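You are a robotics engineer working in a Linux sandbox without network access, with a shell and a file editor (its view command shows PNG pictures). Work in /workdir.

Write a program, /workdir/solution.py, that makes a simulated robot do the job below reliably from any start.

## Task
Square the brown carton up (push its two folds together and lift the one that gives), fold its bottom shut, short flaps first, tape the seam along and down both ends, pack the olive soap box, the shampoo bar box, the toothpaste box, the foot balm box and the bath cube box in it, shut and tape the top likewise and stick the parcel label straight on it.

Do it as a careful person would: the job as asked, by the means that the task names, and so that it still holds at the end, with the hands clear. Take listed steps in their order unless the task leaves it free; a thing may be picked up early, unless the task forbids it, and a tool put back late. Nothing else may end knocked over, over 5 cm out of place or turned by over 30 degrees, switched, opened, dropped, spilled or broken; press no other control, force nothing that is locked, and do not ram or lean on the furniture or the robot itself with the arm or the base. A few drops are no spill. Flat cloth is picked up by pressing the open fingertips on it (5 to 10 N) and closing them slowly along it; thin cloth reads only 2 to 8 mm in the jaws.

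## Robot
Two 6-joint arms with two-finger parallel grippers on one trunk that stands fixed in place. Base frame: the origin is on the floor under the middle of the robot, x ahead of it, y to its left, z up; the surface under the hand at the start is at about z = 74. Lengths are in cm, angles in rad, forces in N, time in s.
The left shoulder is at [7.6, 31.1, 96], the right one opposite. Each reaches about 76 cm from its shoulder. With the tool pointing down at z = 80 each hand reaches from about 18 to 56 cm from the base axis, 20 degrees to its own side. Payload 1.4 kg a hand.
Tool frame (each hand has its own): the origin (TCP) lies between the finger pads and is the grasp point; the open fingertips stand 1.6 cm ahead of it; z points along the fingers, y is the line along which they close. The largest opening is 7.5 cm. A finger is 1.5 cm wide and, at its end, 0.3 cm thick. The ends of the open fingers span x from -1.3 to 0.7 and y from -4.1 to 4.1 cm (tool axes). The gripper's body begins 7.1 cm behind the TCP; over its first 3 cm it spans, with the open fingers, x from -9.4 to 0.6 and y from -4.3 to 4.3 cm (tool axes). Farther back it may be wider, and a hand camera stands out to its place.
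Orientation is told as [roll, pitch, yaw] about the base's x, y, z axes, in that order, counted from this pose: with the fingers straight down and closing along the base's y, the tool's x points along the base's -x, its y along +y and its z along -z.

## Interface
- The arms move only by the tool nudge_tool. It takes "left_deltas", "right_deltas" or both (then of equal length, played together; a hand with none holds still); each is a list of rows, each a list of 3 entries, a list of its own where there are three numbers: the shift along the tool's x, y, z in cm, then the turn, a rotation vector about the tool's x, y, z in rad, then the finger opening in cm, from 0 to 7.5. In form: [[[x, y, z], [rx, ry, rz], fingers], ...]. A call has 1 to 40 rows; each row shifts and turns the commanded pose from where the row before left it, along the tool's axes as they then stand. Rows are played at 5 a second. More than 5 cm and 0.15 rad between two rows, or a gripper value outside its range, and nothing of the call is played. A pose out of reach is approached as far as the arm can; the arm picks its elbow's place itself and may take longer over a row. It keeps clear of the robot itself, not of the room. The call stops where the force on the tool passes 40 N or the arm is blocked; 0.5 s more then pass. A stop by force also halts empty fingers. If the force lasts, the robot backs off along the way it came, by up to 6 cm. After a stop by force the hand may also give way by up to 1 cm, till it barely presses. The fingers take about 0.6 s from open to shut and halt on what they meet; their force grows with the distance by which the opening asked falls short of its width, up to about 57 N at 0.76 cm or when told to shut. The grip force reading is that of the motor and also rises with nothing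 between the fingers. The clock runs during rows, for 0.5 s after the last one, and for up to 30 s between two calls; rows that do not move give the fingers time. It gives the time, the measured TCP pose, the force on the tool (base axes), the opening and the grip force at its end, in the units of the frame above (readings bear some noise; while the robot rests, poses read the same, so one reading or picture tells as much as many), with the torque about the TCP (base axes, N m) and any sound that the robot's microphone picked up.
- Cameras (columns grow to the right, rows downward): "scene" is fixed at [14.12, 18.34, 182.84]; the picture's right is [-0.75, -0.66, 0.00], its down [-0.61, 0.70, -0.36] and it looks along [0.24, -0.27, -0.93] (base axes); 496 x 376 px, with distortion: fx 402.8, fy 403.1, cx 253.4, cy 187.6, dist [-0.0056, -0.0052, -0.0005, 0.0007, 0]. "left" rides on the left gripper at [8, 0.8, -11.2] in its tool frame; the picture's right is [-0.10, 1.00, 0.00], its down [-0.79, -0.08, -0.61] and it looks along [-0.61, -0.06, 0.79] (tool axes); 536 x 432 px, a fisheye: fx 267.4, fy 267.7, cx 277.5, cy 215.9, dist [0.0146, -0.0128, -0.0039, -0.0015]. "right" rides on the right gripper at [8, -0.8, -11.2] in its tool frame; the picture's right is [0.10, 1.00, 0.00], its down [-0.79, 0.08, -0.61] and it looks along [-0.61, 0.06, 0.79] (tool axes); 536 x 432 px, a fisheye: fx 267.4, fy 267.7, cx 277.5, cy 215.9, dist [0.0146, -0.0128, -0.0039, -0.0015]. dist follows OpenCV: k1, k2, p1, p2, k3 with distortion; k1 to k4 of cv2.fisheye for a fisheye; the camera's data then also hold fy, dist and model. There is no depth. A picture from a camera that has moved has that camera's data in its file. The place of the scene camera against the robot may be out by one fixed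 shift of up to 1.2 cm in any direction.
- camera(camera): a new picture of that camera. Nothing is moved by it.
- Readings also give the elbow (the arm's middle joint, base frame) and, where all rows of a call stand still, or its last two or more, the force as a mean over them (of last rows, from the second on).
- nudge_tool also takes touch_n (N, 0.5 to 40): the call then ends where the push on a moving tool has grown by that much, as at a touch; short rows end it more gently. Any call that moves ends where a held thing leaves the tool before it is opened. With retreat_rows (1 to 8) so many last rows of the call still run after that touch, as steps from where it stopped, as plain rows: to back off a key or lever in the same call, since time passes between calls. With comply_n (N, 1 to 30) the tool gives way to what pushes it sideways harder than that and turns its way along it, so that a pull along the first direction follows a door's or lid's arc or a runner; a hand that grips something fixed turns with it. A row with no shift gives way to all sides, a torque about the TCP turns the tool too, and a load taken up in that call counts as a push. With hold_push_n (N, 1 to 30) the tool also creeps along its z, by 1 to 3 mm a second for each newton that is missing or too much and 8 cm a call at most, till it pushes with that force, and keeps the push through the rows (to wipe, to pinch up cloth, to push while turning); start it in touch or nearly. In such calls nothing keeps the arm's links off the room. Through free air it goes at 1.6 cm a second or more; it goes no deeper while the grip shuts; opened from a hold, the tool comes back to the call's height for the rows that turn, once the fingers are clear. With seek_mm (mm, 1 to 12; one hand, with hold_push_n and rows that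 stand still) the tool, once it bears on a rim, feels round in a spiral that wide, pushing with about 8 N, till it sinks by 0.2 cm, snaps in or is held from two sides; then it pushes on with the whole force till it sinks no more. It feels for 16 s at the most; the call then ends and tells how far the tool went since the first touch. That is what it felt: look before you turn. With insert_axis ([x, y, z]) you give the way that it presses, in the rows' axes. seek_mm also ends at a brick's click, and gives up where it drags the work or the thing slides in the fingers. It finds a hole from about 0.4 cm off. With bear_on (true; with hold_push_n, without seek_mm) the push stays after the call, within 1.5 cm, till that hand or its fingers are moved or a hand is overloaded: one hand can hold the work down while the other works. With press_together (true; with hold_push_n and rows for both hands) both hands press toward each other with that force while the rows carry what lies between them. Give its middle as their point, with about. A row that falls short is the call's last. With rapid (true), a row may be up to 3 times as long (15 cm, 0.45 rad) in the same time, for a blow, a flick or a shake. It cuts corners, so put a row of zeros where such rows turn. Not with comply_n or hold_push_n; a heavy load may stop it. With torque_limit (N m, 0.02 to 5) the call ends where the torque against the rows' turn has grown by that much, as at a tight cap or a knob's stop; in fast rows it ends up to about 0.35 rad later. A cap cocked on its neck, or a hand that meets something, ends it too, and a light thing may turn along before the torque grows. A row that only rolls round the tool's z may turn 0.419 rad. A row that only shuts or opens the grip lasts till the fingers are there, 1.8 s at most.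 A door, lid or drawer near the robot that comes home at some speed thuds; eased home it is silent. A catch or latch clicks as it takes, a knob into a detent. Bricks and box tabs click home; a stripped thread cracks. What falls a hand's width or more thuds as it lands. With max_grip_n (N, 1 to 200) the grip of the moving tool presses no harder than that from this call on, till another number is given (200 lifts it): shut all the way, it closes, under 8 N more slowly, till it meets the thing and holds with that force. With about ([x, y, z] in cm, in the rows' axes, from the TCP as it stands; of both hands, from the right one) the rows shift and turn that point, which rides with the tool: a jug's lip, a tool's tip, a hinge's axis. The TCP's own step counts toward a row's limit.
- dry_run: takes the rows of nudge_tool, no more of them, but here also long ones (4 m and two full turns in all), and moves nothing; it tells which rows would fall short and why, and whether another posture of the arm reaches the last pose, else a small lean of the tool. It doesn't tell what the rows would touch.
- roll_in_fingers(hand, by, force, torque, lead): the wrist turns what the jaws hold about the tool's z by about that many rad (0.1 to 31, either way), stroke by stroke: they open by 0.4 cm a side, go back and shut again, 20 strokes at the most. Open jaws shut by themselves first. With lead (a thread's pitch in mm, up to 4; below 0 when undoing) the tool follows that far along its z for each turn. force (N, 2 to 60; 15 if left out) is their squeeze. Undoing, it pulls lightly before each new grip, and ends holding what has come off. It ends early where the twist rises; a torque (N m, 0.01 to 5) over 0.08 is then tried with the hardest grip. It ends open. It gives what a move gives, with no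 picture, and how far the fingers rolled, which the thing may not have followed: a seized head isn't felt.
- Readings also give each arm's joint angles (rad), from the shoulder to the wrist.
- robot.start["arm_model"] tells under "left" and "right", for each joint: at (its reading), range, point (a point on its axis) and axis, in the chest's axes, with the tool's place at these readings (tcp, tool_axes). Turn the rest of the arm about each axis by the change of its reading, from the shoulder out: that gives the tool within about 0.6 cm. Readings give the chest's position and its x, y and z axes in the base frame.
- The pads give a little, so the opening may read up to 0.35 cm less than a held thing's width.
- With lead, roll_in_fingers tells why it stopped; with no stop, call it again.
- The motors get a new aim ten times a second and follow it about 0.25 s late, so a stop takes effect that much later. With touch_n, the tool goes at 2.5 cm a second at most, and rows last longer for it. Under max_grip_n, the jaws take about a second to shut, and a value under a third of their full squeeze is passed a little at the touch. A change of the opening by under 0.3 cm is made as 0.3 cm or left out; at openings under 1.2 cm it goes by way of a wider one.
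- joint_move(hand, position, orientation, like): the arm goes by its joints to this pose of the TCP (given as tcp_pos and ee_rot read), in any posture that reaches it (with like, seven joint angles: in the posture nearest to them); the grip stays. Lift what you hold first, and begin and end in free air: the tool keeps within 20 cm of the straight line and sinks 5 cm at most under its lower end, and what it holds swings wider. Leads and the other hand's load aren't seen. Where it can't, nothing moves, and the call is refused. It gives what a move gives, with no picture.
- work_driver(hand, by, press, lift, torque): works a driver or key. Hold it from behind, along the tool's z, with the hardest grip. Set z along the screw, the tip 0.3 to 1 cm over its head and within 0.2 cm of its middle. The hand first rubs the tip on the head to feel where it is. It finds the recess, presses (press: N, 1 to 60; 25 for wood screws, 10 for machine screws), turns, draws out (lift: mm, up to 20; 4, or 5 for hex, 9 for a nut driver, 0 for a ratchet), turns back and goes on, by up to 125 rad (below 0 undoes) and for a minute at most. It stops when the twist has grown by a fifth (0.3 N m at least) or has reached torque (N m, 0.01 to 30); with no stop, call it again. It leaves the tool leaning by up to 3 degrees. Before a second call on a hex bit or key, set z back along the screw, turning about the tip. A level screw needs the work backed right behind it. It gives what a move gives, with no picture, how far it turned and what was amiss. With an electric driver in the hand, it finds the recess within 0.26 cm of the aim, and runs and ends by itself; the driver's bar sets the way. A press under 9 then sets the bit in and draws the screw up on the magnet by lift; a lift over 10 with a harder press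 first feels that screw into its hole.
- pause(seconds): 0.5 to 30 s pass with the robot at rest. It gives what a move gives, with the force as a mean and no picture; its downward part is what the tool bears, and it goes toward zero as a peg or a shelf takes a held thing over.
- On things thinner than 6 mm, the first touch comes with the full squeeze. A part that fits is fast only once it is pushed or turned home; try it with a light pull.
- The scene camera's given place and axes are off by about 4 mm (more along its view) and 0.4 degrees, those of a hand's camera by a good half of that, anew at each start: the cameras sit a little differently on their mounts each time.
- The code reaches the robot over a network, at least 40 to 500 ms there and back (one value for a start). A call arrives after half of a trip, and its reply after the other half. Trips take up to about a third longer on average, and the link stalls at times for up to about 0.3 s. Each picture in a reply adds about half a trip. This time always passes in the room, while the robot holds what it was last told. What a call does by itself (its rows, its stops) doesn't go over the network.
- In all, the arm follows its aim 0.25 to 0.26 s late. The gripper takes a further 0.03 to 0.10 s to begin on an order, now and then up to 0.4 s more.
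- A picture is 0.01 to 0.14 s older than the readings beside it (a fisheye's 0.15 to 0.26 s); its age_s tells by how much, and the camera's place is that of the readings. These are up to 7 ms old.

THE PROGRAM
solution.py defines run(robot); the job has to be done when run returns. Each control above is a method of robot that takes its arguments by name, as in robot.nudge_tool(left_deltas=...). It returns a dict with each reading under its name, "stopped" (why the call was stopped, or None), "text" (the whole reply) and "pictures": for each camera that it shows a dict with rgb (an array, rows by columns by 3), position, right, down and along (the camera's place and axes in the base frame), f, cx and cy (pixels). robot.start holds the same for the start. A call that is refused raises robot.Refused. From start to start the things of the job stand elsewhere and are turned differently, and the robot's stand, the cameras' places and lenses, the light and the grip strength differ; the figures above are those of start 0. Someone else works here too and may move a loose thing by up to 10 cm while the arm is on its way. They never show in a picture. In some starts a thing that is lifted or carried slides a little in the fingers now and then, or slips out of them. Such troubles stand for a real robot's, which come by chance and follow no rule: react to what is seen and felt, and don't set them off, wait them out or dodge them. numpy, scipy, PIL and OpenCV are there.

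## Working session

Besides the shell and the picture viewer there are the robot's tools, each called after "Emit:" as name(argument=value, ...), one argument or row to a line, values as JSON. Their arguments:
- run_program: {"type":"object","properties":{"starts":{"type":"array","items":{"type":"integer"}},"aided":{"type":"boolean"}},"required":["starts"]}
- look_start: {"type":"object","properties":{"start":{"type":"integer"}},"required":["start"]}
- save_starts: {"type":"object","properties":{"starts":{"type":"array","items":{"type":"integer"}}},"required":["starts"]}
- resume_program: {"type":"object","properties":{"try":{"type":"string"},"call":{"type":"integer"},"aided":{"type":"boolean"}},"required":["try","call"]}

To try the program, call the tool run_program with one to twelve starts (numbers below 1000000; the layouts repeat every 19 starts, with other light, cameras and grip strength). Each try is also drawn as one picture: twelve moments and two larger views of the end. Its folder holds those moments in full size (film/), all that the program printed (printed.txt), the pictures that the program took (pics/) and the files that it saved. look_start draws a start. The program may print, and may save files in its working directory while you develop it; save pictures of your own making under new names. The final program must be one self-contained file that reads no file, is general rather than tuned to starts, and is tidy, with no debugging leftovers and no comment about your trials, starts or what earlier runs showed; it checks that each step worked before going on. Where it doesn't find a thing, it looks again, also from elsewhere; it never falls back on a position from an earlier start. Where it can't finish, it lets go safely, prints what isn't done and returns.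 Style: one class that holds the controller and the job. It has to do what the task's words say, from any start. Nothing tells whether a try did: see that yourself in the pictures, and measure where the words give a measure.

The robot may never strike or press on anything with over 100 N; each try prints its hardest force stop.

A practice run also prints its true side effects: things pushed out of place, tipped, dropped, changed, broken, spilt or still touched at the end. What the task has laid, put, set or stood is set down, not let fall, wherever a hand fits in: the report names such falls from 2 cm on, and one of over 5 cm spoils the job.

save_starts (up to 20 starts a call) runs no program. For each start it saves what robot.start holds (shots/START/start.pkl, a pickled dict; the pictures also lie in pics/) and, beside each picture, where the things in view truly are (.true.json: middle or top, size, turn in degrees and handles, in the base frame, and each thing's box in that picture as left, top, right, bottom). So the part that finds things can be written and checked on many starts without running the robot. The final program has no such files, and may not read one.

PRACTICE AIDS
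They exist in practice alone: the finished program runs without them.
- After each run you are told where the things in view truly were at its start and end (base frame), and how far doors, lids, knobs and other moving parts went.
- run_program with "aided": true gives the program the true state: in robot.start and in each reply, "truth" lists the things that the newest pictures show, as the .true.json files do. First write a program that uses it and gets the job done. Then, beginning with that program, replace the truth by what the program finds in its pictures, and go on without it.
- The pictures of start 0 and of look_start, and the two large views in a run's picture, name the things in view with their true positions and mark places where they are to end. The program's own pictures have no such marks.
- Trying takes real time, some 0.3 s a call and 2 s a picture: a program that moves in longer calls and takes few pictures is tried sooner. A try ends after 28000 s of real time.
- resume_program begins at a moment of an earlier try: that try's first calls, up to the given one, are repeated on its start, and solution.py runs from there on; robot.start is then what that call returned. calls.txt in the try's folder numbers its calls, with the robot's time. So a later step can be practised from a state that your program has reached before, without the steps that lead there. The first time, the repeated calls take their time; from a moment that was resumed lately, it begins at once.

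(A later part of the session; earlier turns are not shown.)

```bash
cd /workdir; cat src/f_flaps.py
```

```text
    # ---------------------------------------------------------------- shutting and taping

    def at_flap(self, k, posture, bent, push=0.0, off=0.0, along=0.0, outward=0.0):
        """The aim that has the shut fingertips on the outside of a flap that is bent in so far."""
        spin, lean, sweep = posture
        crease, out = side_of(self.carton, k)
        flap = flap_of(self.carton, k, bent).R
        lean = min(lean, np.interp(bent, [10, 90], [80, 25]) if k % 2 else 171 - bent)
        R = tilted(spin, lean, sweep * np.interp(bent, [60, 130], [1, 0.3]), -out)
        radius = np.interp(bent, [30, 90], [6.7, 5.7]) if k % 2 else 6.3
        edge = TIP + np.array([0.75, 0.3, 0.0]) * np.clip(-5 * flap[:, 0] @ R, -1, 1)
        spot = crease + radius * flap[:, 2] + (0.2 + off) * flap[:, 0] + along * self.seam()[1]
        return fingertip(spot, R, 0.0, outward * flap[:, 2] - push * flap[:, 0], edge)

    def on_flap(self, hand, k):
        """Where the fingertips are about a flap's crease (angle, distance), and how they push across and along it."""
        crease, out = side_of(self.carton, k)
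        off, force = self.point(hand, self.aim[hand].at) - crease, self.felt(hand, self.aim[hand].at)
        bent = np.degrees(np.arctan2(-off @ out, off[2]))
        flap = flap_of(self.carton, k, bent).R
        return bent, off @ flap[:, 2], -force @ flap[:, 0], force @ flap[:, 2]

    def folding(self, angles):
        """Flaps that go through these angles, for each side its own, as obstacles that give way to the fingertips."""
        ways = [[flap_of(self.carton, k, bent) for bent in way] for k, way in angles.items()]
        return [Block(np.array([[flap.centre - 2.0 * flap.R[:, 0]] for flap in way]),
                      np.array([flap.R for flap in way]), way[0].half) for way in ways]

    def shut_short_flaps(self, **last):
        """Pushes the short flaps in and creases them, each hand to its last angle."""
        tube, sides = self.carton, self.ends(self.carton)

        def way(hand, count):
            return np.minimum(np.linspace(0, max(last.values()), count), last[hand])

        def plan(hand, *posture):
            return [self.at_flap(sides[hand], posture, 0, 0, 3.0),
                    *(self.at_flap(sides[hand], posture, bent, 4.5) for bent in way(hand, 6))]

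        self.blocks["short flaps"] = self.folding({sides[hand]: [0, *way(hand, 6)] for hand in SIDE})
        try:
            chosen = self.choose_pair(plan, FLAP_POSTURES, "fold the short flaps", ("carton", "walls", *BOXES),
                                      need=1.0, enough=2.0, count=20)
        finally:
            self.note(tube)

        def both(steps):
            return {hand: [self.at_flap(sides[hand], chosen[hand], *step) for step in steps(hand)] for hand in SIDE}

        self.approach(**both(lambda hand: [(0, 0, 3.0)]))
        self.move(**both(lambda hand: [(bent, min(4.5, bent / 5)) for bent in way(hand, 12)]), step=1.3)
        self.dbg("pushed", *SIDE)  #dbg
        for hand in SIDE:
            bent, far = self.on_flap(hand, sides[hand])[:2]
            if bent < last[hand] - 25 or not 3.5 < far < 8.5:
                raise Trouble("a short flap does not go in")
        self.wait(10)
        self.move(**both(lambda hand: [(last[hand] - back, 0, off) for back, off in
                                       ((12, 0), (30, 0), (45, 0), (58, 0), (60, 2))]), step=2.0)
        flaps = {sides[hand]: 0.75 * (last[hand] - 25) for hand in SIDE}
        self.note(tube._replace(flaps=tuple(flaps.get(k, 0) for k in range(4))))

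    def pin_short_flap(self):
        """Presses the right short flap onto the boxes, hard enough to hold the carton still. Gives the way back."""
        top, d, across = self.seam()

        def plan(_, *posture):
            return [fingertip(top + along * d - 2.3 * across + z * UP, tilted(*posture, d), 0.0, -push * UP)
                    for along, z, push in ((-13, 6, 0), (-8.6, 4, 0), (-8.6, 0, 8), (-8.6, -1.2, 22))]

        self.blocks["long flaps"] += [flap_of(self.carton, self.ends(self.carton, 1)["left"], bent) for bent in (25, 50, 70, 90)]
        options = choices(graded(range(0, 360, 15)), graded(range(-20, 21, 10), 10, 100), graded(range(-20, 21, 10), 0, 50))
        aims = plan("right", *self.choose(["right"], plan, options, "hold the short flap down",
                                          ignore=("carton", "walls", "short flaps", *BOXES), enough=1.5)[1])
        self.approach(right=aims[0])
        self.move(right=aims[1:], step=1.5)
        self.dbg("pinned", "right")  #dbg
        if not -4.0 < self.point("right")[2] - top[2] < 0.2:
            raise Trouble("the short flap is not under the fingertips")
        return aims[1::-1]

    def slipperiness(self, hand, k, along, posture):
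        """How readily the fingertips slide on a long flap that they push, for the way the arm gives."""
        aim, flap = self.at_flap(k, posture, 15, 0, 0, along), flap_of(self.carton, k, 15).R
        levers = joint_torques(self.arms[hand], self.solved(hand, [aim])[0][0], aim.p + aim.R @ aim.at, flap[:, [2, 0]])
        give = levers.T @ (levers / STIFFNESS[:, None])
        steadiness = np.linalg.eigvalsh(np.linalg.pinv(give) + 1.25 * np.array([[0, 1], [1, 0]]))[0]
        return max(1.8 - steadiness, 0) + 5 * abs(give[0, 1])

    def fold_down(self, hands, alongs):
        """Pushes these hands' long flaps down and holds them, in steps from wherever the fingertips have got to.
        Gives the hands' ways back."""
        sides = self.ends(self.carton, 1)
        steps = [(0, 0, 3.0), (0, 0, 0), *((bent, 8.5, 0) for bent in (18, 36, 54, 72)), (90, 16, 0)]

        def aims(hand, option, *part):
            return [self.at_flap(sides[hand], option[1], *step[:3], option[0], *step[3:]) for step in part]

        def plan(hand, *option):
            return aims(hand, option, *steps)

        self.blocks["long flaps"] = self.folding({sides[hand]: [step[0] for step in steps] for hand in hands})
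        postures = choices(graded(range(0, 360, 20)), graded(range(40, 81, 10)), graded(range(-60, 61, 15), 0, 150))
        options = {hand: sorted((cost + self.slipperiness(hand, sides[hand], *option), option)
                                for cost, option in choices(alongs, postures)) for hand in hands}
        rules = dict(ignore=("carton", "walls", "short flaps", *BOXES), enough=2.0)
        try:
            if len(hands) == 2:
                chosen = self.choose_pair(plan, options, "fold the long flaps", need=1.0, count=30, **rules)
            else:
                chosen = dict([self.choose(hands, plan, options[hands[0]], "fold a long flap", **rules)])
        finally:
            self.keep_clear_of(self.carton)
        print("      slip", [F(self.slipperiness(h, sides[h], *o), 2) for h, o in chosen.items()])  #dbg
        (self.approach if len(hands) == 2 else self.travel)(**{hand: plan(hand, *chosen[hand])[0] for hand in hands})
        self.move(**{hand: aims(hand, chosen[hand], steps[1]) for hand in hands}, step=1.5)
        for _ in range(16):
            state = {hand: self.on_flap(hand, sides[hand]) for hand in hands}
            print("      flap", self.robot.n, *[F(s) for s in state.values()], self.truth(quiet=True) and self.flap_angles())  #dbg
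            least = min(bent for bent, *_ in state.values())
            if least > 74 or not all(3.0 < far < 8.8 for _, far, *_ in state.values()):
                break
            self.move(**{hand: aims(hand, chosen[hand], (least + 12, np.clip(push, 1, 11), 0, np.clip(outward, -2, 2)))
                         for hand, (_, _, push, outward) in state.items()}, step=1.5)
        ways = {hand: aims(hand, chosen[hand], (max(least - 8, 0), 2, 0), (max(least - 30, 0), 0, 0), (max(least - 40, 0), 0, 2))
                for hand in hands}
        for push in (16, 8) if least > 74 else ():
            if self.move(**{hand: aims(hand, chosen[hand], (90, 0.6 * push, 0), (90, push, 0)) for hand in hands}, step=1.5):
                break
        self.dbg("pushed", *hands)  #dbg
        state = {sides[hand]: self.on_flap(hand, sides[hand]) for hand in hands}
        down = [k for k, (bent, far, *_) in state.items() if 76 < bent < 108 and 3.0 < far < 8.8]
        flaps = [90 if down and not k % 2 else bent for k, bent in enumerate(self.carton.flaps)]
        for k in state:
            flaps[k] = 90 if k in down else max(flaps[k], 0.75 * (least - 25))
        self.note(self.carton._replace(flaps=tuple(flaps)))
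        if len(down) < len(hands):
            self.move(**ways, step=1.5)
            raise Trouble("a long flap does not go down")
        return ways

    def let_flaps_up(self):
        """Takes the long flaps that were held down to have sprung back."""
        self.note(self.carton._replace(flaps=tuple(min(bent, 50) if k % 2 else bent
                                                   for k, bent in enumerate(self.carton.flaps))))

    def shut_long_flaps(self):
        """Pushes the long flaps in. One that is part way in goes first and holds the carton for the other; so does
        the far one where a short flap stands up and has to be held down for it."""
        tube, sides = self.carton, self.ends(self.carton, 1)
        first = max(SIDE, key=lambda hand: tube.flaps[sides[hand]])
        beside = graded((-5, -3.5, -2), -5, 5)
        if tube.flaps[sides[first]] > 30:
            ways = self.fold_down([first], beside)
            ways.update(self.fold_down([OTHER[first]], beside))
        elif tube.shut:
            away = self.pin_short_flap()
            ways = self.fold_down(["left"], beside[:2])
            self.move(right=away, step=2.5)
            ways.update(self.fold_down(["right"], beside))
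        else:
            ways = self.fold_down(list(SIDE), graded((0,)))
        self.wait(2)
        self.move(**ways, step=2.0)
        self.let_flaps_up()

    def seam(self):
        """The middle of the shut carton's top, the way along the seam toward the left, and the way across it."""
        d = self.carton.R[:, 0] * np.sign(self.carton.R[1, 0])
        return self.carton.centre + (HINGE[1] + CARD / 2) * UP, d, np.cross(d, UP)

    def hold_seam(self):
        """Presses both long flaps down with the left hand's two fingers."""
        top, d, _ = self.seam()

        def plan(hand, slant):
            return [fingertip(top + 7.5 * d + z * UP, leaning(-d, slant, d), gap, -push * UP, np.array([0.4, 0.0, 1.6]))
                    for z, gap, push in ((9, 7.5, 0), (4.5, 7.5, 0), (2.8, 6.6, 8), (0.1, 5.6, 16))]

        option = self.choose(["left"], plan, choices(graded(range(0, 51, 10), 30, 40)), "hold the flaps down",
                             ignore=CARTON)[1]
        aims = plan("left", *option)
        self.approach(left=aims[0], ignore=("carton",))
        self.creased = False
        self.move(left=aims[1:], step=1.2, rest=2)
        if abs(self.point("left", aims[-1].at)[2] - top[2]) > 1.4:
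            raise Trouble("the long flaps are not flat under the fingers")
        self.note(self.carton._replace(flaps=(90, 90, 90, 90)))

    def roller(self, along, height, lean, forward=0.0, down=0.0, aside=0.0):
        """The aim that has the gun's roller there at the seam, its handle leaning forward, with that push."""
        top, d, across = self.seam()
        R = turned(d, 3.5) @ turned(across, -lean) @ np.column_stack([-UP, -d, -across])
        spot = top + along * d + height * UP + (aside + self.roller_offset + self.roller_trim) * across
        return self.gun_aim(spot - R @ GUN_ROLLER, R)._replace(push=forward * d - down * UP)

    def roll(self, *steps, step=1.5):
        """Takes the roller through these steps. Gives where it is then read: along the seam and over the top."""
        self.move(right=[self.roller(*s) for s in steps], step=step, turn=0.08)
        self.dbg_roller(steps[-1])  #dbg
        top, d, _ = self.seam()
        off = self.point("right", self.aim["right"].at) - top
        return off @ d, off[2]

    def steer(self):
        """Makes up for how far the roller has strayed from the seam."""
        top, _, across = self.seam()
        astray = (self.point("right", self.aim["right"].at) - top) @ across - self.roller_offset
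        self.roller_trim = np.clip(self.roller_trim - 0.6 * astray, -1.5, 1.5)

    def roll_along(self, steps):
        """Takes the roller along the top, step by step, and back a little where no tape is heard to come off.
        Gives its height at the end."""
        k, silent, spare = 0, 0, 2
        while k < len(steps):
            z = self.roll(steps[k])[1]
            if abs(z - steps[k][1]) > 1.5:
                raise Trouble("the roller does not stay on the carton's top")
            self.steer()
            k, silent = k + 1, 0 if "rip" in self.last["text"] else silent + 1
            if silent == 3 and spare:
                k, silent, spare = max(k - 4, 0), -2, spare - 1
        return z

    def aim_roller(self):
        """Looks along the held seam with the left hand's camera, and makes up for how far the roller hangs beside it."""
        top, d, across = self.seam()
        view, aside = self.look("left"), np.arange(-6, 6.01, 0.1)

        def rows(image, middles):
            return sampled(image, project(view, np.array(middles)[:, None] + aside[:, None] * across))

        tape = rows(view.tint @ unit(TINTS["tape"]), [top - 8 * d + z * UP for z in np.arange(2.0, 6.1, 0.25)]) > 0.62
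        middles = [aside[row].mean() for row in tape if 42 < row.sum() < 62]
        light = rows(view.light, [top + along * d for along in range(-6, 1)]).mean(0)
        seam = aside[np.argmin(light - ndimage.median_filter(light, 15) + 0.02 * aside ** 2)]
        read = (self.point("right", self.aim["right"].at) - top) @ across
        print("      roller", F(tape.sum(1), 0), F(middles), "seam", F([seam, read, (light - ndimage.median_filter(light, 15)).min()], 2))  #dbg
        if len(middles) > 1 and abs(offset := seam + read - np.median(middles)) < 2.2:
            self.roller_offset = offset
        elif self.tries < 3:
            raise Trouble("the tape gun has shifted in the fingers")

    def side_hold(self):
        """Aims for the left hand to press on the carton's top from the side, out of the gun's way."""
        top, d, across = self.seam()

        def plan(hand, along, spin, lean, sweep):
            R = tilted(spin, lean, sweep, -across)
            return [fingertip(top + along * d + 6.3 * across + z * UP, R, 0.0, -push * UP)
                    for z, push in ((3, 0), (0, 16))]

        later = self.solved("right", [self.roller(*s) for s in ((-2, 1.2, -5), (4, 1.2, 20), (10, 1.2, 42),
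                                                                (13, -6, 50), (19, -6, 35))])[0]
        options = choices(graded((-3, 0, 3), 0, 20), graded(range(0, 360, 45)), graded(range(0, 46, 15), 30, 100),
                          graded(range(-45, 46, 15), 0, 100))
        found = self.ranked("left", plan, options, (*CARTON, "arm"), count=60)
        if not found:
            raise Trouble("there is no way to hold the carton for the tape")
        return max(found, key=lambda f: f[0] + min(2.5, self.arms_apart(
            "right", later, self.solved("left", f[2])[0][1], None, 0.0).min()))[2]

    def tape(self):
        """Lays one strip up the right end, along the seam and down the left end, and pulls it off there."""
        d = self.seam()[1]
        end, leg = LONG + CARD + 1.2, 7.0
        self.roller_offset = self.roller_trim = 0.0
        steady = self.side_hold()
        self.travel(right=self.roller(-end - 3.5, 4, 8))
        self.hold_seam()
        self.dbg("hold", "left")  #dbg
        self.roll((-8, 4, -5), step=2.5)
        self.wait(0.5)
        self.aim_roller()
        _, level = self.roll((-8, 3.5, -5, 0, 0, -5.5), (-8, 1.2, -5, 0, 3, -5.5))
        if not -0.2 < level < 2.6:
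            raise Trouble("the roller does not find the carton's top")
        self.roll((-8, level + 2, -5, 0, 0, -5.5), (-end - 3.5, level + 2, 6), (-end - 3.5, level - leg, -5), step=2.0)
        wall, _ = self.roll((-end, level - leg, -5), (-end, level - leg, -5, 4.5))
        if abs(wall + end) > 2.5:
            raise Trouble("the roller does not find the carton's end")
        _, z = self.roll((wall, level - leg, -5, 7), (wall, level - 3.3, -5, 7, -1))
        self.roll((wall, 2 * level - 5.3 - z, -5, 6.5, -1))
        wall = max(wall, self.roll((wall, level - 2, -5, 0.8))[0] + 0.25)
        for over in (0.7, 1.4, 2.1):
            along, z = self.roll((wall, level + over, -5, 0.5, -0.5), (wall + 1.9 + over / 2, level + over, -5, 0, -0.5))
            if along > wall + 1.6 and self.roll((along, level, -5, 0.5, 2), (along, level, -5, 0.8, 9))[1] > level - 1.2:
                break
            self.roll((wall - 1, level - 2, -5))
        else:
            raise Trouble("the roller does not get onto the carton")
        self.roll_along([(along, level, -5, 1.2, 11) for along in wall + np.linspace(3.5, 9.5, 5)])
        self.move(left=self.shifted("left", 3 * UP + 1 * d))
        self.travel(left=steady[0]._replace(gap=0.0))
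        self.move(left=steady[1], step=1.2)
        self.dbg("steady", "left")  #dbg
        far = wall + 2 * end
        leans, presses = (-1, 4, 10, 17, 25, 33, 42, 50), (11, 11, 11, 10.5, 10, 9.5, 9, 7.5)
        level = self.roll_along([(along, level, lean, 1.2, press)
                                 for along, lean, press in zip(np.linspace(wall + 11, far - 4, 8), leans, presses)])
        for along in np.arange(far - 2.4, far + 3.5, 0.8):
            wall, z = self.roll((along, level, 50, 1, 7))
            if z < level - 1.2:
                break
        else:
            raise Trouble("the roller does not get off the carton")
        self.roller_trim = 0.0
        self.roll((wall, z, 50), (wall, level - 2.6, 50))
        wall, _ = self.roll((wall - 1.5, level - 2.6, 50, -3, 0.8))
        for down in (2.4, 4.5, leg + 0.6):
            self.steer()
            self.roll((wall, level - down, 50, -5, 0.9))
        self.roll((wall, level - leg, 50), (wall + 1.5, level - leg, 40))
        for out in (3, 5, 7, 9, 11):
            self.roll((wall + out, level - leg + 0.3 * out, 30))
            if "snap" in self.last["text"]:
                break
        self.move(left=steady[0])

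    def taped(self):
        """Whether tape shows along the whole seam and down both ends."""
        above = self.see_carton(*part_shut(self.carton))
        top, d, across = self.seam()

        def shows(view, stations):
            points = np.array(stations)[:, None] + np.linspace(-6.5, 6.5, 27)[:, None] * across
            tan = sampled(view.tint @ unit(TINTS["tape"]), project(view, points))
            strip, beside = np.sort(tan[:, 9:18])[:, -4], np.median(np.hstack([tan[:, :5], tan[:, -5:]]), axis=1)
            print("      tape", F(strip, 2), F(strip - beside, 2))  #dbg
            return bool(np.all(strip > beside + 0.08))

        if not shows(above, [top + along * d for along in range(-10, 11, 2)]):
            return False
        for hand, side in SIDE.items():
            edge = top + side * (LONG + CARD) * d
            if any(self.look_at(hand, edge - 4 * UP, far, face=side * d, slant=72.5) for far in (24, 20, 28)):
                if not shows(self.look(hand), [edge - down * UP for down in (1.5, 2.5, 3.5)]):
                    return False
            self.park(hand)
        return True
```

```bash
cd /workdir; awk '/^== p5/,0' runs/101_start317/log.txt | grep -v "^ *File\|^ *Traceback\|^    [a-z]" | cut -c1-220 | head -60
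```

```text
== p5 call 414 t=1084
   cpu 95
   pair take the carton by its flaps -1.16 {'left': (1, 1, -50, 3.5, 0), 'right': (3, 1, -10, 0, 0)} ['(0.27 6.33)', '(0.30 5.45)']
      still (1.00 0.26)
  T418 gripped wall=89 bbf=90 fbf=90 ftf=-1 rtf=-1 ([45.3, 6.0, 79.2], -42.0, 90) 
       l: e=(-0.0 0.1 -0.0) f=(1.1 -0.3 -0.5) g=0.26 r: e=(0.1 -0.0 0.1) f=(-0.2 -0.1 -0.3) g=0.26 
   ** MOVED[419] olive soap box [41.9, 3.5, 76.2] 140.0 -> [45.3, -2.6, 76.1] 93.0 hand 14
   ** MOVED[419] shampoo bar box [48.3, -2.4, 76.4] 140.0 -> [45.3, -11.2, 76.3] 93.0 hand 18
   ** MOVED[419] toothpaste box [43.0, 2.1, 79.8] 137.0 -> [45.0, -4.3, 79.6] 90.0 hand 12
   ** MOVED[419] foot balm box [42.9, -7.3, 76.7] -134.0 -> [38.1, -10.6, 76.6] 179.0 hand 17
   ** MOVED[419] bath cube box [37.4, -1.4, 76.3] -45.0 -> [38.6, -2.6, 76.2] -92.0 hand 16
  T419 led wall=89 bbf=90 btf=-1 fbf=90 rtf=-1 ([49.4, -3.4, 79.2], -89.0, 90) 
       l: e=(0.4 0.2 0.0) f=(-0.1 -0.6 -0.2) g=0.26 r: e=(0.3 -0.2 0.2) f=(-0.8 0.1 -0.4) g=0.26 
      top 1 (0.01 0.00)
      top 1 (0.03 0.00)
   SEE[423] (41.7 -3.8 79.3) yaw -88 sh 90 fl (1 1 -0 1) agree 0.96 sup 0.72 (1.14 0.69) | err (0.4 -0.3) yaw 0.6 sh 0.1  [49.4, -3.4, 79.2] | exp (-0.7 -0.2) -2 -0
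   pair fold the short flaps -0.01 {'left': (180, 40, 0), 'right': (180, 40, 0)} ['(0.58 1.97)', '(0.51 2.07)']
      still (1.00 0.27)
  T426 pushed wall=89 fbf=90 lbf=90 ltf=107 rbf=90 rtf=108 ([49.4, -3.4, 79.2], -89.0, 90) 
       l: e=(3.5 -1.9 3.6) f=(-0.7 4.1 -10.8) g=0.0 r: e=(0.4 -0.5 0.5) f=(0.5 1.0 -7.7) g=0.0 
!! TROUBLE fold2 426 a short flap does not go in | None | shut_short_flaps < fold_shut < attempt
Trouble: a short flap does not go in.
      top 1 (0.48 0.00)
      top 1 (0.48 0.00)
   SEE[432] (41.5 -3.5 79.3) yaw -89 sh 90 fl (95 -0 92 73) agree 0.94 sup 0.95 (1.11 1.09 1.13 1.09 1.16 1.02 1.04) | err (0.3 0.0) yaw 0.1 sh 0.1  [49.4, -3.4, 79.2] | exp (0.2 -0.3) 0 0
   find[432s] gun 0.00/0.97/(-0.0) (55 -53 26) at (55.0 -52.6 26.2)
   pair fold the short flaps -0.01 {'left': (180, 40, 0), 'right': (180, 40, 0)} ['(0.57 1.97)', '(0.54 2.07)']
      still (1.03 2.79)
  T435 pushed wall=89 btf=-1 ltf=108 rbf=90 rtf=108 ([49.4, -3.4, 79.2], -89.0, 90) 
       l: e=(3.4 -2.4 3.9) f=(-0.1 4.7 -11.7) g=0.0 r: e=(0.1 -0.3 0.3) f=(0.4 0.3 -6.6) g=0.0 
!! TROUBLE fold2 435 a short flap does not go in | None | shut_short_flaps < fold_shut < attempt
Trouble: a short flap does not go in.
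      top 1 (0.51 0.00)
      top 1 (0.51 0.00)
   SEE[441] (41.5 -3.5 79.3) yaw -89 sh 90 fl (97 -0 89 73) agree 0.94 sup 0.95 (1.11 1.09 1.13 1.09 1.16 1.03 1.04) | err (0.3 0.0) yaw 0.1 sh 0.1  [49.4, -3.4, 79.2] | exp (-0.0 0.0) -0 0
   find[441s] gun 0.00/0.97/(-0.0) (55 -53 26) at (55.0 -52.6 26.2)
   pair fold the short flaps -0.06 {'left': (180, 40, 0), 'right': (180, 40, 0)} ['(0.54 1.87)', '(0.54 2.07)']
      still (1.03 2.79)
  T444 pushed wall=89 btf=-1 ltf=108 rbf=90 rtf=108 ([49.4, -3.4, 79.2], -89.0, 90) 
       l: e=(3.3 -2.7 4.1) f=(0.3 5.5 -12.4) g=0.0 r: e=(0.1 -0.3 0.3) f=(0.2 0.1 -6.4) g=0.0 
!! TROUBLE fold2 444 a short flap does not go in | None | shut_short_flaps < fold_shut < attempt
Trouble: a short flap does not go in.
      top 1 (0.50 0.00)
      top 1 (0.50 0.00)
   SEE[450] (41.5 -3.5 79.3) yaw -89 sh 90 fl (98 -0 88 74) agree 0.94 sup 0.95 (1.11 1.09 1.13 1.09 1.16 1.03 1.04) | err (0.3 0.0) yaw 0.1 sh 0.1  [49.4, -3.4, 79.2] | exp (-0.0 0.0) -0 0
   find[450s] gun 0.00/0.97/(-0.0) (55 -53 26) at (55.0 -52.6 26.2)
   pair fold the short flaps -0.06 {'left': (180, 40, 0), 'right': (180, 40, 0)} ['(0.54 1.87)', '(0.54 2.07)']
      still (1.03 2.79)
  T453 pushed wall=89 btf=-1 ltf=108 rbf=90 rtf=108 ([49.4, -3.4, 79.2], -89.0, 90) 
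       l: e=(3.5 -2.7 4.2) f=(0.2 5.4 -12.5) g=0.0 r: e=(0.1 -0.3 0.3) f=(0.3 -0.1 -6.3) g=0.0 
!! TROUBLE fold2 453 a short flap does not go in | None | shut_short_flaps < fold_shut < attempt
Trouble: a short flap does not go in.
      top 1 (0.52 0.00)
      top 1 (0.52 0.00)
   SEE[459] (41.5 -3.5 79.3) yaw -89 sh 90 fl (98 -0 88 74) agree 0.94 sup 0.95 (1.11 1.09 1.14 1.09 1.16 1.04 1.05) | err (0.3 0.0) yaw 0.1 sh 0.1  [49.4, -3.4, 79.2] | exp (-0.0 -0.0) 0 0
   find[459s] gun 0.00/0.97/(-0.0) (55 -53 26) at (55.0 -52.6 26.2)
   pair fold the short flaps -0.06 {'left': (180, 40, 0), 'right': (180, 40, 0)} ['(0.54 1.87)', '(0.54 2.07)']
      still (1.03 2.79)
  T462 pushed wall=89 btf=-1 ltf=108 rbf=90 rtf=108 ([49.4, -3.4, 79.2], -89.0, 90) 
       l: e=(3.5 -2.6 4.2) f=(0.3 5.3 -12.6) g=0.0 r: e=(0.0 -0.3 0.3) f=(0.6 0.1 -6.6) g=0.0 
```

```bash
cd /workdir; awk '/^== fold2/,0' runs/101_start302/log.txt | cut -c1-200 | head -110
```

```text
== fold2 call 469 t=1237
   cpu 109
   find[470s] gun 0.67/0.96/(-0.0) (43 -48 23) err (0.2 0.1 0.2)
   find[472h] gun 0.00/0.92/(0.4) (43 -49 23) err (0.2 -0.3 0.2)
  T475 gun wall=90 bbf=90 btf=50 rbf=90 rtf=87 ([44.7, 0.2, 79.2], -33.0, 90) 
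       r: e=(0.0 -0.1 0.3) f=(1.2 0.1 -0.5) g=2.17 
   choose hold the flaps down [(-0.0, 'left', (30,))]
      still (1.00 0.31)
  T480 hold wall=90 bbf=90 btf=90 ftf=90 ltf=99 rtf=90 ([44.7, 0.2, 79.2], -33.0, 90) 
       l: e=(-0.7 0.9 -0.1) f=(1.7 -1.4 -18.6) g=5.51 
  R481 (-8.0 4.0 -5.0) -> (-8.3 0.1 3.9) f (-0.0 -0.5 0.5) [44.7, 0.2, 79.2] -33.0 
      roller (28 51 51 53 53 50 0 7 48 51 49 47 44 1 0 0 0) (0.2 0.2 0.3 0.3 0.1 0.3 0.3 0.4 0.4 0.3) seam (-0.20 0.02 -0.22)
  R484 (-8.0 1.2 -5.0 0.0 3.0 -5.5) -> (-8.4 -5.9 1.4) f (0.1 0.5 -3.5) [44.7, 0.2, 79.2] -33.0 
  R485 (-16.5 -5.6 -5.0) -> (-16.5 -0.5 -5.4) f (0.1 0.5 -0.7) [44.7, 0.2, 79.2] -33.0 
  R486 (-13.0 -5.6 -5.0 4.5) -> (-13.1 -0.4 -5.5) f (4.4 0.2 -0.3) [44.7, 0.2, 79.2] -33.0  heard: rip
  R487 (-13.1 -1.9 -5.0 7.0 -1.0) -> (-12.9 -0.5 -2.0) f (6.7 -0.0 1.2) [44.7, 0.2, 79.2] -33.0  heard: snap, rip
  R488 (-13.1 -0.6 -5.0 6.5 -1.0) -> (-12.9 -0.3 -0.5) f (6.3 -0.5 1.1) [44.7, 0.2, 79.2] -33.0  heard: rip
  R489 (-13.1 -0.6 -5.0 0.8) -> (-13.4 -0.2 -0.5) f (0.9 -0.6 0.1) [44.7, 0.2, 79.2] -33.0 
  R490 (-10.9 2.1 -5.0 0.0 -0.5) -> (-11.0 -0.2 2.5) f (-0.0 0.3 -0.2) [44.7, 0.2, 79.2] -33.0 
  R491 (-11.0 1.4 -5.0 0.8 9.0) -> (-10.7 -0.4 1.7) f (0.7 0.6 -9.7) [44.7, 0.2, 79.2] -33.0  heard: rip
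  R492 (-9.6 1.4 -5.0 1.2 11.0) -> (-9.7 -0.4 1.6) f (1.1 0.4 -11.5) [44.7, 0.2, 79.2] -33.0  heard: rip
  R493 (-8.1 1.4 -5.0 1.2 11.0) -> (-8.5 -0.2 1.6) f (1.1 -0.0 -11.3) [44.7, 0.2, 79.2] -33.0 
  R494 (-6.6 1.4 -5.0 1.2 11.0) -> (-7.0 -0.4 1.6) f (1.2 0.0 -11.2) [44.7, 0.2, 79.2] -33.0  heard: rip
  R495 (-5.1 1.4 -5.0 1.2 11.0) -> (-5.5 -0.4 1.6) f (1.2 -0.2 -11.2) [44.7, 0.2, 79.2] -33.0  heard: rip
  R496 (-3.6 1.4 -5.0 1.2 11.0) -> (-4.0 -0.5 1.6) f (1.2 -0.1 -11.3) [44.7, 0.2, 79.2] -33.0  heard: rip
  T499 steady wall=90 bbf=90 btf=90 ftf=90 ltf=99 rtf=90 ([44.7, 0.2, 79.2], -33.0, 90) 
       l: e=(-0.3 0.8 -0.3) f=(0.4 -3.1 -15.9) g=0.0 
  R500 (-2.1 1.4 -1.0 1.2 11.0) -> (-1.9 -0.6 1.7) f (1.0 0.2 -11.7) [44.7, 0.2, 79.2] -33.0  heard: rip
  R501 (-0.5 1.4 4.0 1.2 11.0) -> (-0.2 -0.3 1.7) f (0.8 -0.3 -11.3) [44.7, 0.2, 79.2] -33.0  heard: rip
  R502 (1.0 1.4 10.0 1.2 11.0) -> (1.7 -0.3 1.7) f (0.6 -0.1 -11.6) [44.7, 0.2, 79.2] -33.0  heard: rip
  R503 (2.6 1.4 17.0 1.2 10.5) -> (3.1 -0.2 1.8) f (0.7 -0.1 -10.8) [44.7, 0.2, 79.2] -33.0 
  R504 (4.2 1.4 25.0 1.2 10.0) -> (4.7 -0.2 1.8) f (0.8 -0.4 -9.9) [44.7, 0.2, 79.2] -33.0  heard: rip
  R505 (5.8 1.4 33.0 1.2 9.5) -> (6.6 -0.4 1.9) f (0.0 0.7 -10.5) [44.7, 0.2, 79.2] -33.0  heard: rip
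  R506 (7.4 1.4 42.0 1.2 9.0) -> (8.2 -0.4 1.8) f (-0.2 0.9 -10.2) [44.7, 0.2, 79.2] -33.0  heard: rip
  R507 (9.0 1.4 50.0 1.2 7.5) -> (9.8 -0.4 1.8) f (-0.2 0.9 -8.4) [44.7, 0.2, 79.2] -33.0 
  R508 (10.6 1.8 50.0 1.0 7.0) -> (11.3 -0.7 1.8) f (0.4 -0.1 -7.2) [44.7, 0.2, 79.2] -33.0  heard: rip
   !! near right 0.3 robot in roll<tape<tape_shut
  R509 (11.4 1.8 50.0 1.0 7.0) -> (13.9 -0.6 0.2) f (-1.3 1.1 -5.1) [44.7, 0.2, 79.2] -33.0 
   !! near right -1.5 robot in roll<tape<tape_shut
  R510 (13.9 -0.8 50.0) -> (14.2 0.1 -0.4) f (-0.1 -0.4 -0.0) [44.7, 0.2, 79.2] -33.0 
   !! near right -1.0 robot in roll<tape<tape_shut
  R511 (12.4 -0.8 50.0 -3.0 0.8) -> (13.1 0.1 -0.9) f (-3.6 0.0 -1.1) [44.7, 0.2, 79.2] -33.0  heard: rip
   !! near right -0.9 robot in roll<tape<tape_shut
  R512 (13.1 -0.6 50.0 -5.0 0.9) -> (13.0 -0.5 -0.8) f (-2.8 -2.7 1.2) [44.7, 0.2, 79.2] -33.0 
   !! near right -0.9 robot in roll<tape<tape_shut
  R513 (13.1 -2.7 50.0 -5.0 0.9) -> (13.0 -0.5 -2.5) f (-4.0 -1.2 -0.0) [44.7, 0.2, 79.2] -33.0  heard: rip
   !! near right -0.9 robot in roll<tape<tape_shut
  R514 (13.1 -5.8 50.0 -5.0 0.9) -> (13.1 -0.5 -5.6) f (-5.0 -0.2 -0.9) [44.7, 0.2, 79.2] -33.0  heard: rip, snap, rip
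   !! near right -0.9 robot in roll<tape<tape_shut
  R515 (14.6 -5.2 40.0) -> (14.6 -0.3 -5.0) f (0.9 -1.5 0.6) [44.7, 0.2, 79.2] -33.0 
  R516 (16.1 -4.3 30.0) -> (16.2 -0.3 -4.3) f (0.9 -1.8 1.6) [44.7, 0.2, 79.2] -33.0 
  R517 (18.1 -3.7 30.0) -> (18.2 -0.3 -3.2) f (-0.4 0.2 -1.0) [44.7, 0.2, 79.2] -33.0 
  R518 (20.1 -3.1 30.0) -> (20.2 -0.3 -2.8) f (0.1 -0.7 0.2) [44.7, 0.2, 79.2] -33.0 
   !! near right -1.2 robot in roll<tape<tape_shut
  R519 (22.1 -2.5 30.0) -> (22.2 -0.4 -2.3) f (-0.0 -0.6 0.3) [44.7, 0.2, 79.2] -33.0  heard: snap
   ** MOVED[521] brown carton [44.6, 0.4, 79.7] -33.0 -> [50.6, 12.9, 79.2] -22.0 hand 40
   ** MOVED[521] bath cube box [38.1, -8.4, 76.3] -33.0 -> [45.8, 2.6, 76.2] -21.0 hand 39
   !! near right 0.2 robot in travel<lay_gun<tape_shut
   laid[527] gun (43 -49 23) err (-0.4 -0.1 1.2)
      top 1 (0.56 0.00)
      top 1 (1.00 0.44)
   SEE[529] (47.8 5.3 79.3) yaw -21 sh 90 fl (89 89 90 88) agree 0.95 sup 1.00 (0.51 0.47 0.54 0.62 0.52 0.44 0.49 1.17 0.64 1.09 1.12 1.10 1.13 1.15) | err (0.2 -0.1) yaw 0.5 sh 0.1  [50.6, 12.9, 79.
      tape (0.91 0.92 0.90 0.94 0.95 0.92 0.91 0.95 0.95 0.96 0.97) (0.52 0.52 0.50 0.55 0.55 0.52 0.51 0.55 0.55 0.56 0.58)
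      tape (0.85 0.84 0.85) (0.47 0.45 0.46)
      tape (0.53 0.52 0.54) (0.09 0.08 0.10)
!! TROUBLE tape2 534 the tape does not lie along the seam and down both ends | None | tape_shut < attempt
Trouble: the tape does not lie along the seam and down both ends.
      top 1 (1.00 0.44)
   SEE[538] (47.8 5.3 79.3) yaw -21 sh 90 fl (89 89 90 89) agree 0.95 sup 1.00 (1.18 0.64 1.12 1.16 1.15 1.16 1.18) | err (0.2 -0.1) yaw 0.6 sh 0.1  [50.6, 12.9, 79.2] | exp (-0.0 0.0) -0 -0
   find[538s] gun 0.00/0.98/(-0.0) (43 -49 22) at (43.3 -48.6 22.0)
   choose fold a long flap [(-1.56, 'left', (-5, (20, 50, 45)))]
      slip ['(1.26)']
      flap 540 (-3.5 6.3 0.4 -0.0) ftf=90 rtf=90 btf=90 ltf=98 [50.6, 12.9, 79.2]
      flap 541 (9.3 6.5 0.4 -0.0) ftf=90 rtf=90 btf=90 ltf=98 [50.6, 12.9, 79.2]
      flap 542 (23.9 6.2 0.3 0.2) ftf=90 rtf=90 btf=90 ltf=98 [50.6, 12.9, 79.2]
      flap 543 (39.1 6.3 0.3 0.1) ftf=90 rtf=90 btf=90 ltf=98 [50.6, 12.9, 79.2]
      flap 544 (55.8 6.0 -0.1 -0.1) ftf=90 rtf=90 btf=90 ltf=98 [50.6, 12.9, 79.2]
      flap 545 (73.3 5.6 0.1 0.1) ftf=90 rtf=90 btf=90 ltf=98 [50.6, 12.9, 79.2]
      flap 546 (92.9 5.6 -0.3 -0.4) ftf=90 rtf=90 btf=90 ltf=98 [50.6, 12.9, 79.2]
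  T547 pushed wall=90 btf=90 ftf=90 ltf=98 rtf=90 ([50.6, 12.9, 79.2], -22.0, 90) 
       l: e=(-0.6 0.4 -1.0) f=(0.3 0.1 -14.4) g=0.0 
   choose fold a long flap [(-0.69, 'right', (-5, (80, 80, 0)))]
      slip ['(0.54)']
      flap 549 (-1.9 7.0 0.4 0.1) ftf=90 rtf=90 btf=90 ltf=98 [50.6, 12.9, 79.2]
      flap 550 (8.9 7.0 0.5 -0.4) ftf=90 rtf=90 btf=90 ltf=98 [50.6, 12.9, 79.2]
      flap 551 (21.8 6.0 -0.2 0.1) ftf=90 rtf=90 btf=90 ltf=98 [50.6, 12.9, 79.2]
      flap 552 (35.1 6.1 -0.5 -0.1) ftf=90 rtf=90 btf=90 ltf=98 [50.6, 12.9, 79.2]
      flap 553 (44.5 6.5 1.1 -0.4) ftf=90 rtf=90 btf=90 ltf=98 [50.6, 12.9, 79.2]
      flap 554 (56.4 5.9 0.6 -0.2) ftf=90 rtf=90 btf=90 ltf=98 [50.6, 12.9, 79.2]
      flap 555 (68.4 5.8 0.7 0.1) ftf=90 rtf=90 btf=90 ltf=98 [50.6, 12.9, 79.2]
      flap 556 (79.5 5.8 0.6 -0.3) ftf=90 rtf=90 btf=90 ltf=98 [50.6, 12.9, 79.2]
  T557 pushed wall=90 btf=90 ftf=90 ltf=98 rtf=90 ([50.6, 12.9, 79.2], -22.0, 90) 
       r: e=(-0.2 -0.6 -0.2) f=(0.6 1.3 -16.6) g=0.0 
      top 1 (1.00 0.46)
   SEE[561] (47.7 5.3 79.3) yaw -21 sh 90 fl (89 81 90 82) agree 0.95 sup 0.99 (1.20 0.63 1.12 1.16 1.15 1.18 1.18) | err (0.2 -0.0) yaw 0.5 sh 0.1  [50.6, 12.9, 79.2] | exp (0.1 -0.0) 0 -0
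   find[562s] gun 0.67/0.97/(-0.0) (43 -49 22) at (43.3 -48.6 22.0)
   find[564h] gun 0.00/0.91/(0.4) (43 -49 22) err (0.1 -0.3 0.2)
  T567 gun wall=0  ([50.6, 12.9, 79.2], -22.0, 90) 
       r: e=(0.2 0.0 0.5) f=(0.3 0.1 -0.1) g=2.17 
!! TROUBLE tape2 568 the right arm does not reach far enough | None | travel < tape < tape_shut < attempt
Trouble: the right arm does not reach far enough.
   laid[575] gun (43 -49 22) err (-0.2 0.1 0.2)
      top 1 (1.00 0.44)
   SEE[577] (47.7 5.3 79.3) yaw -21 sh 90 fl (89 81 90 82) agree 0.95 sup 0.99 (1.20 0.63 1.12 1.16 1.15 1.18 1.18) | err (0.2 -0.0) yaw 0.5 sh 0.1  [50.6, 12.9, 79.2] | exp (0.0 0.0) 0 -0
   find[577s] gun 0.00/0.96/(-0.0) (44 -49 22) at (43.6 -49.0 22.0)
   find[578s] gun 0.67/0.96/(-0.0) (44 -49 22) at (43.6 -49.0 21.9)
   find[580h] gun 0.00/0.92/(0.4) (44 -49 22) err (0.1 -0.3 0.1)
  T583 gun wall=0  ([50.6, 12.9, 79.2], -22.0, 90) 
       r: e=(0.2 -0.1 0.3) f=(-0.0 0.0 0.0) g=2.17 
!! TROUBLE tape2 584 the right arm does not reach far enough | None | travel < tape < tape_shut < attempt
```

```bash
cd /workdir && wc -l src/*.py && ls runs | tail -20
```

```text
   302 src/a_head.py
   315 src/b_sight.py
   363 src/c_motion.py
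   294 src/d_see.py
   243 src/dev.py
   287 src/e_job.py
   341 src/f_flaps.py
   196 src/g_boxes.py
   250 src/h_clear.py
    96 src/i_gun.py
   102 src/j_label.py
   200 src/y_job.py
     4 src/z_run.py
  2993 total
095_start330
095_start331
095_start332
096_start329
097_start329
098_start317
099_start317
100_start317
101_start302
101_start317
101_start319
101_start329
101_start333
101_start336
101_start337
101_start338
101_start339
101_start341
101_start347
101_start349
```

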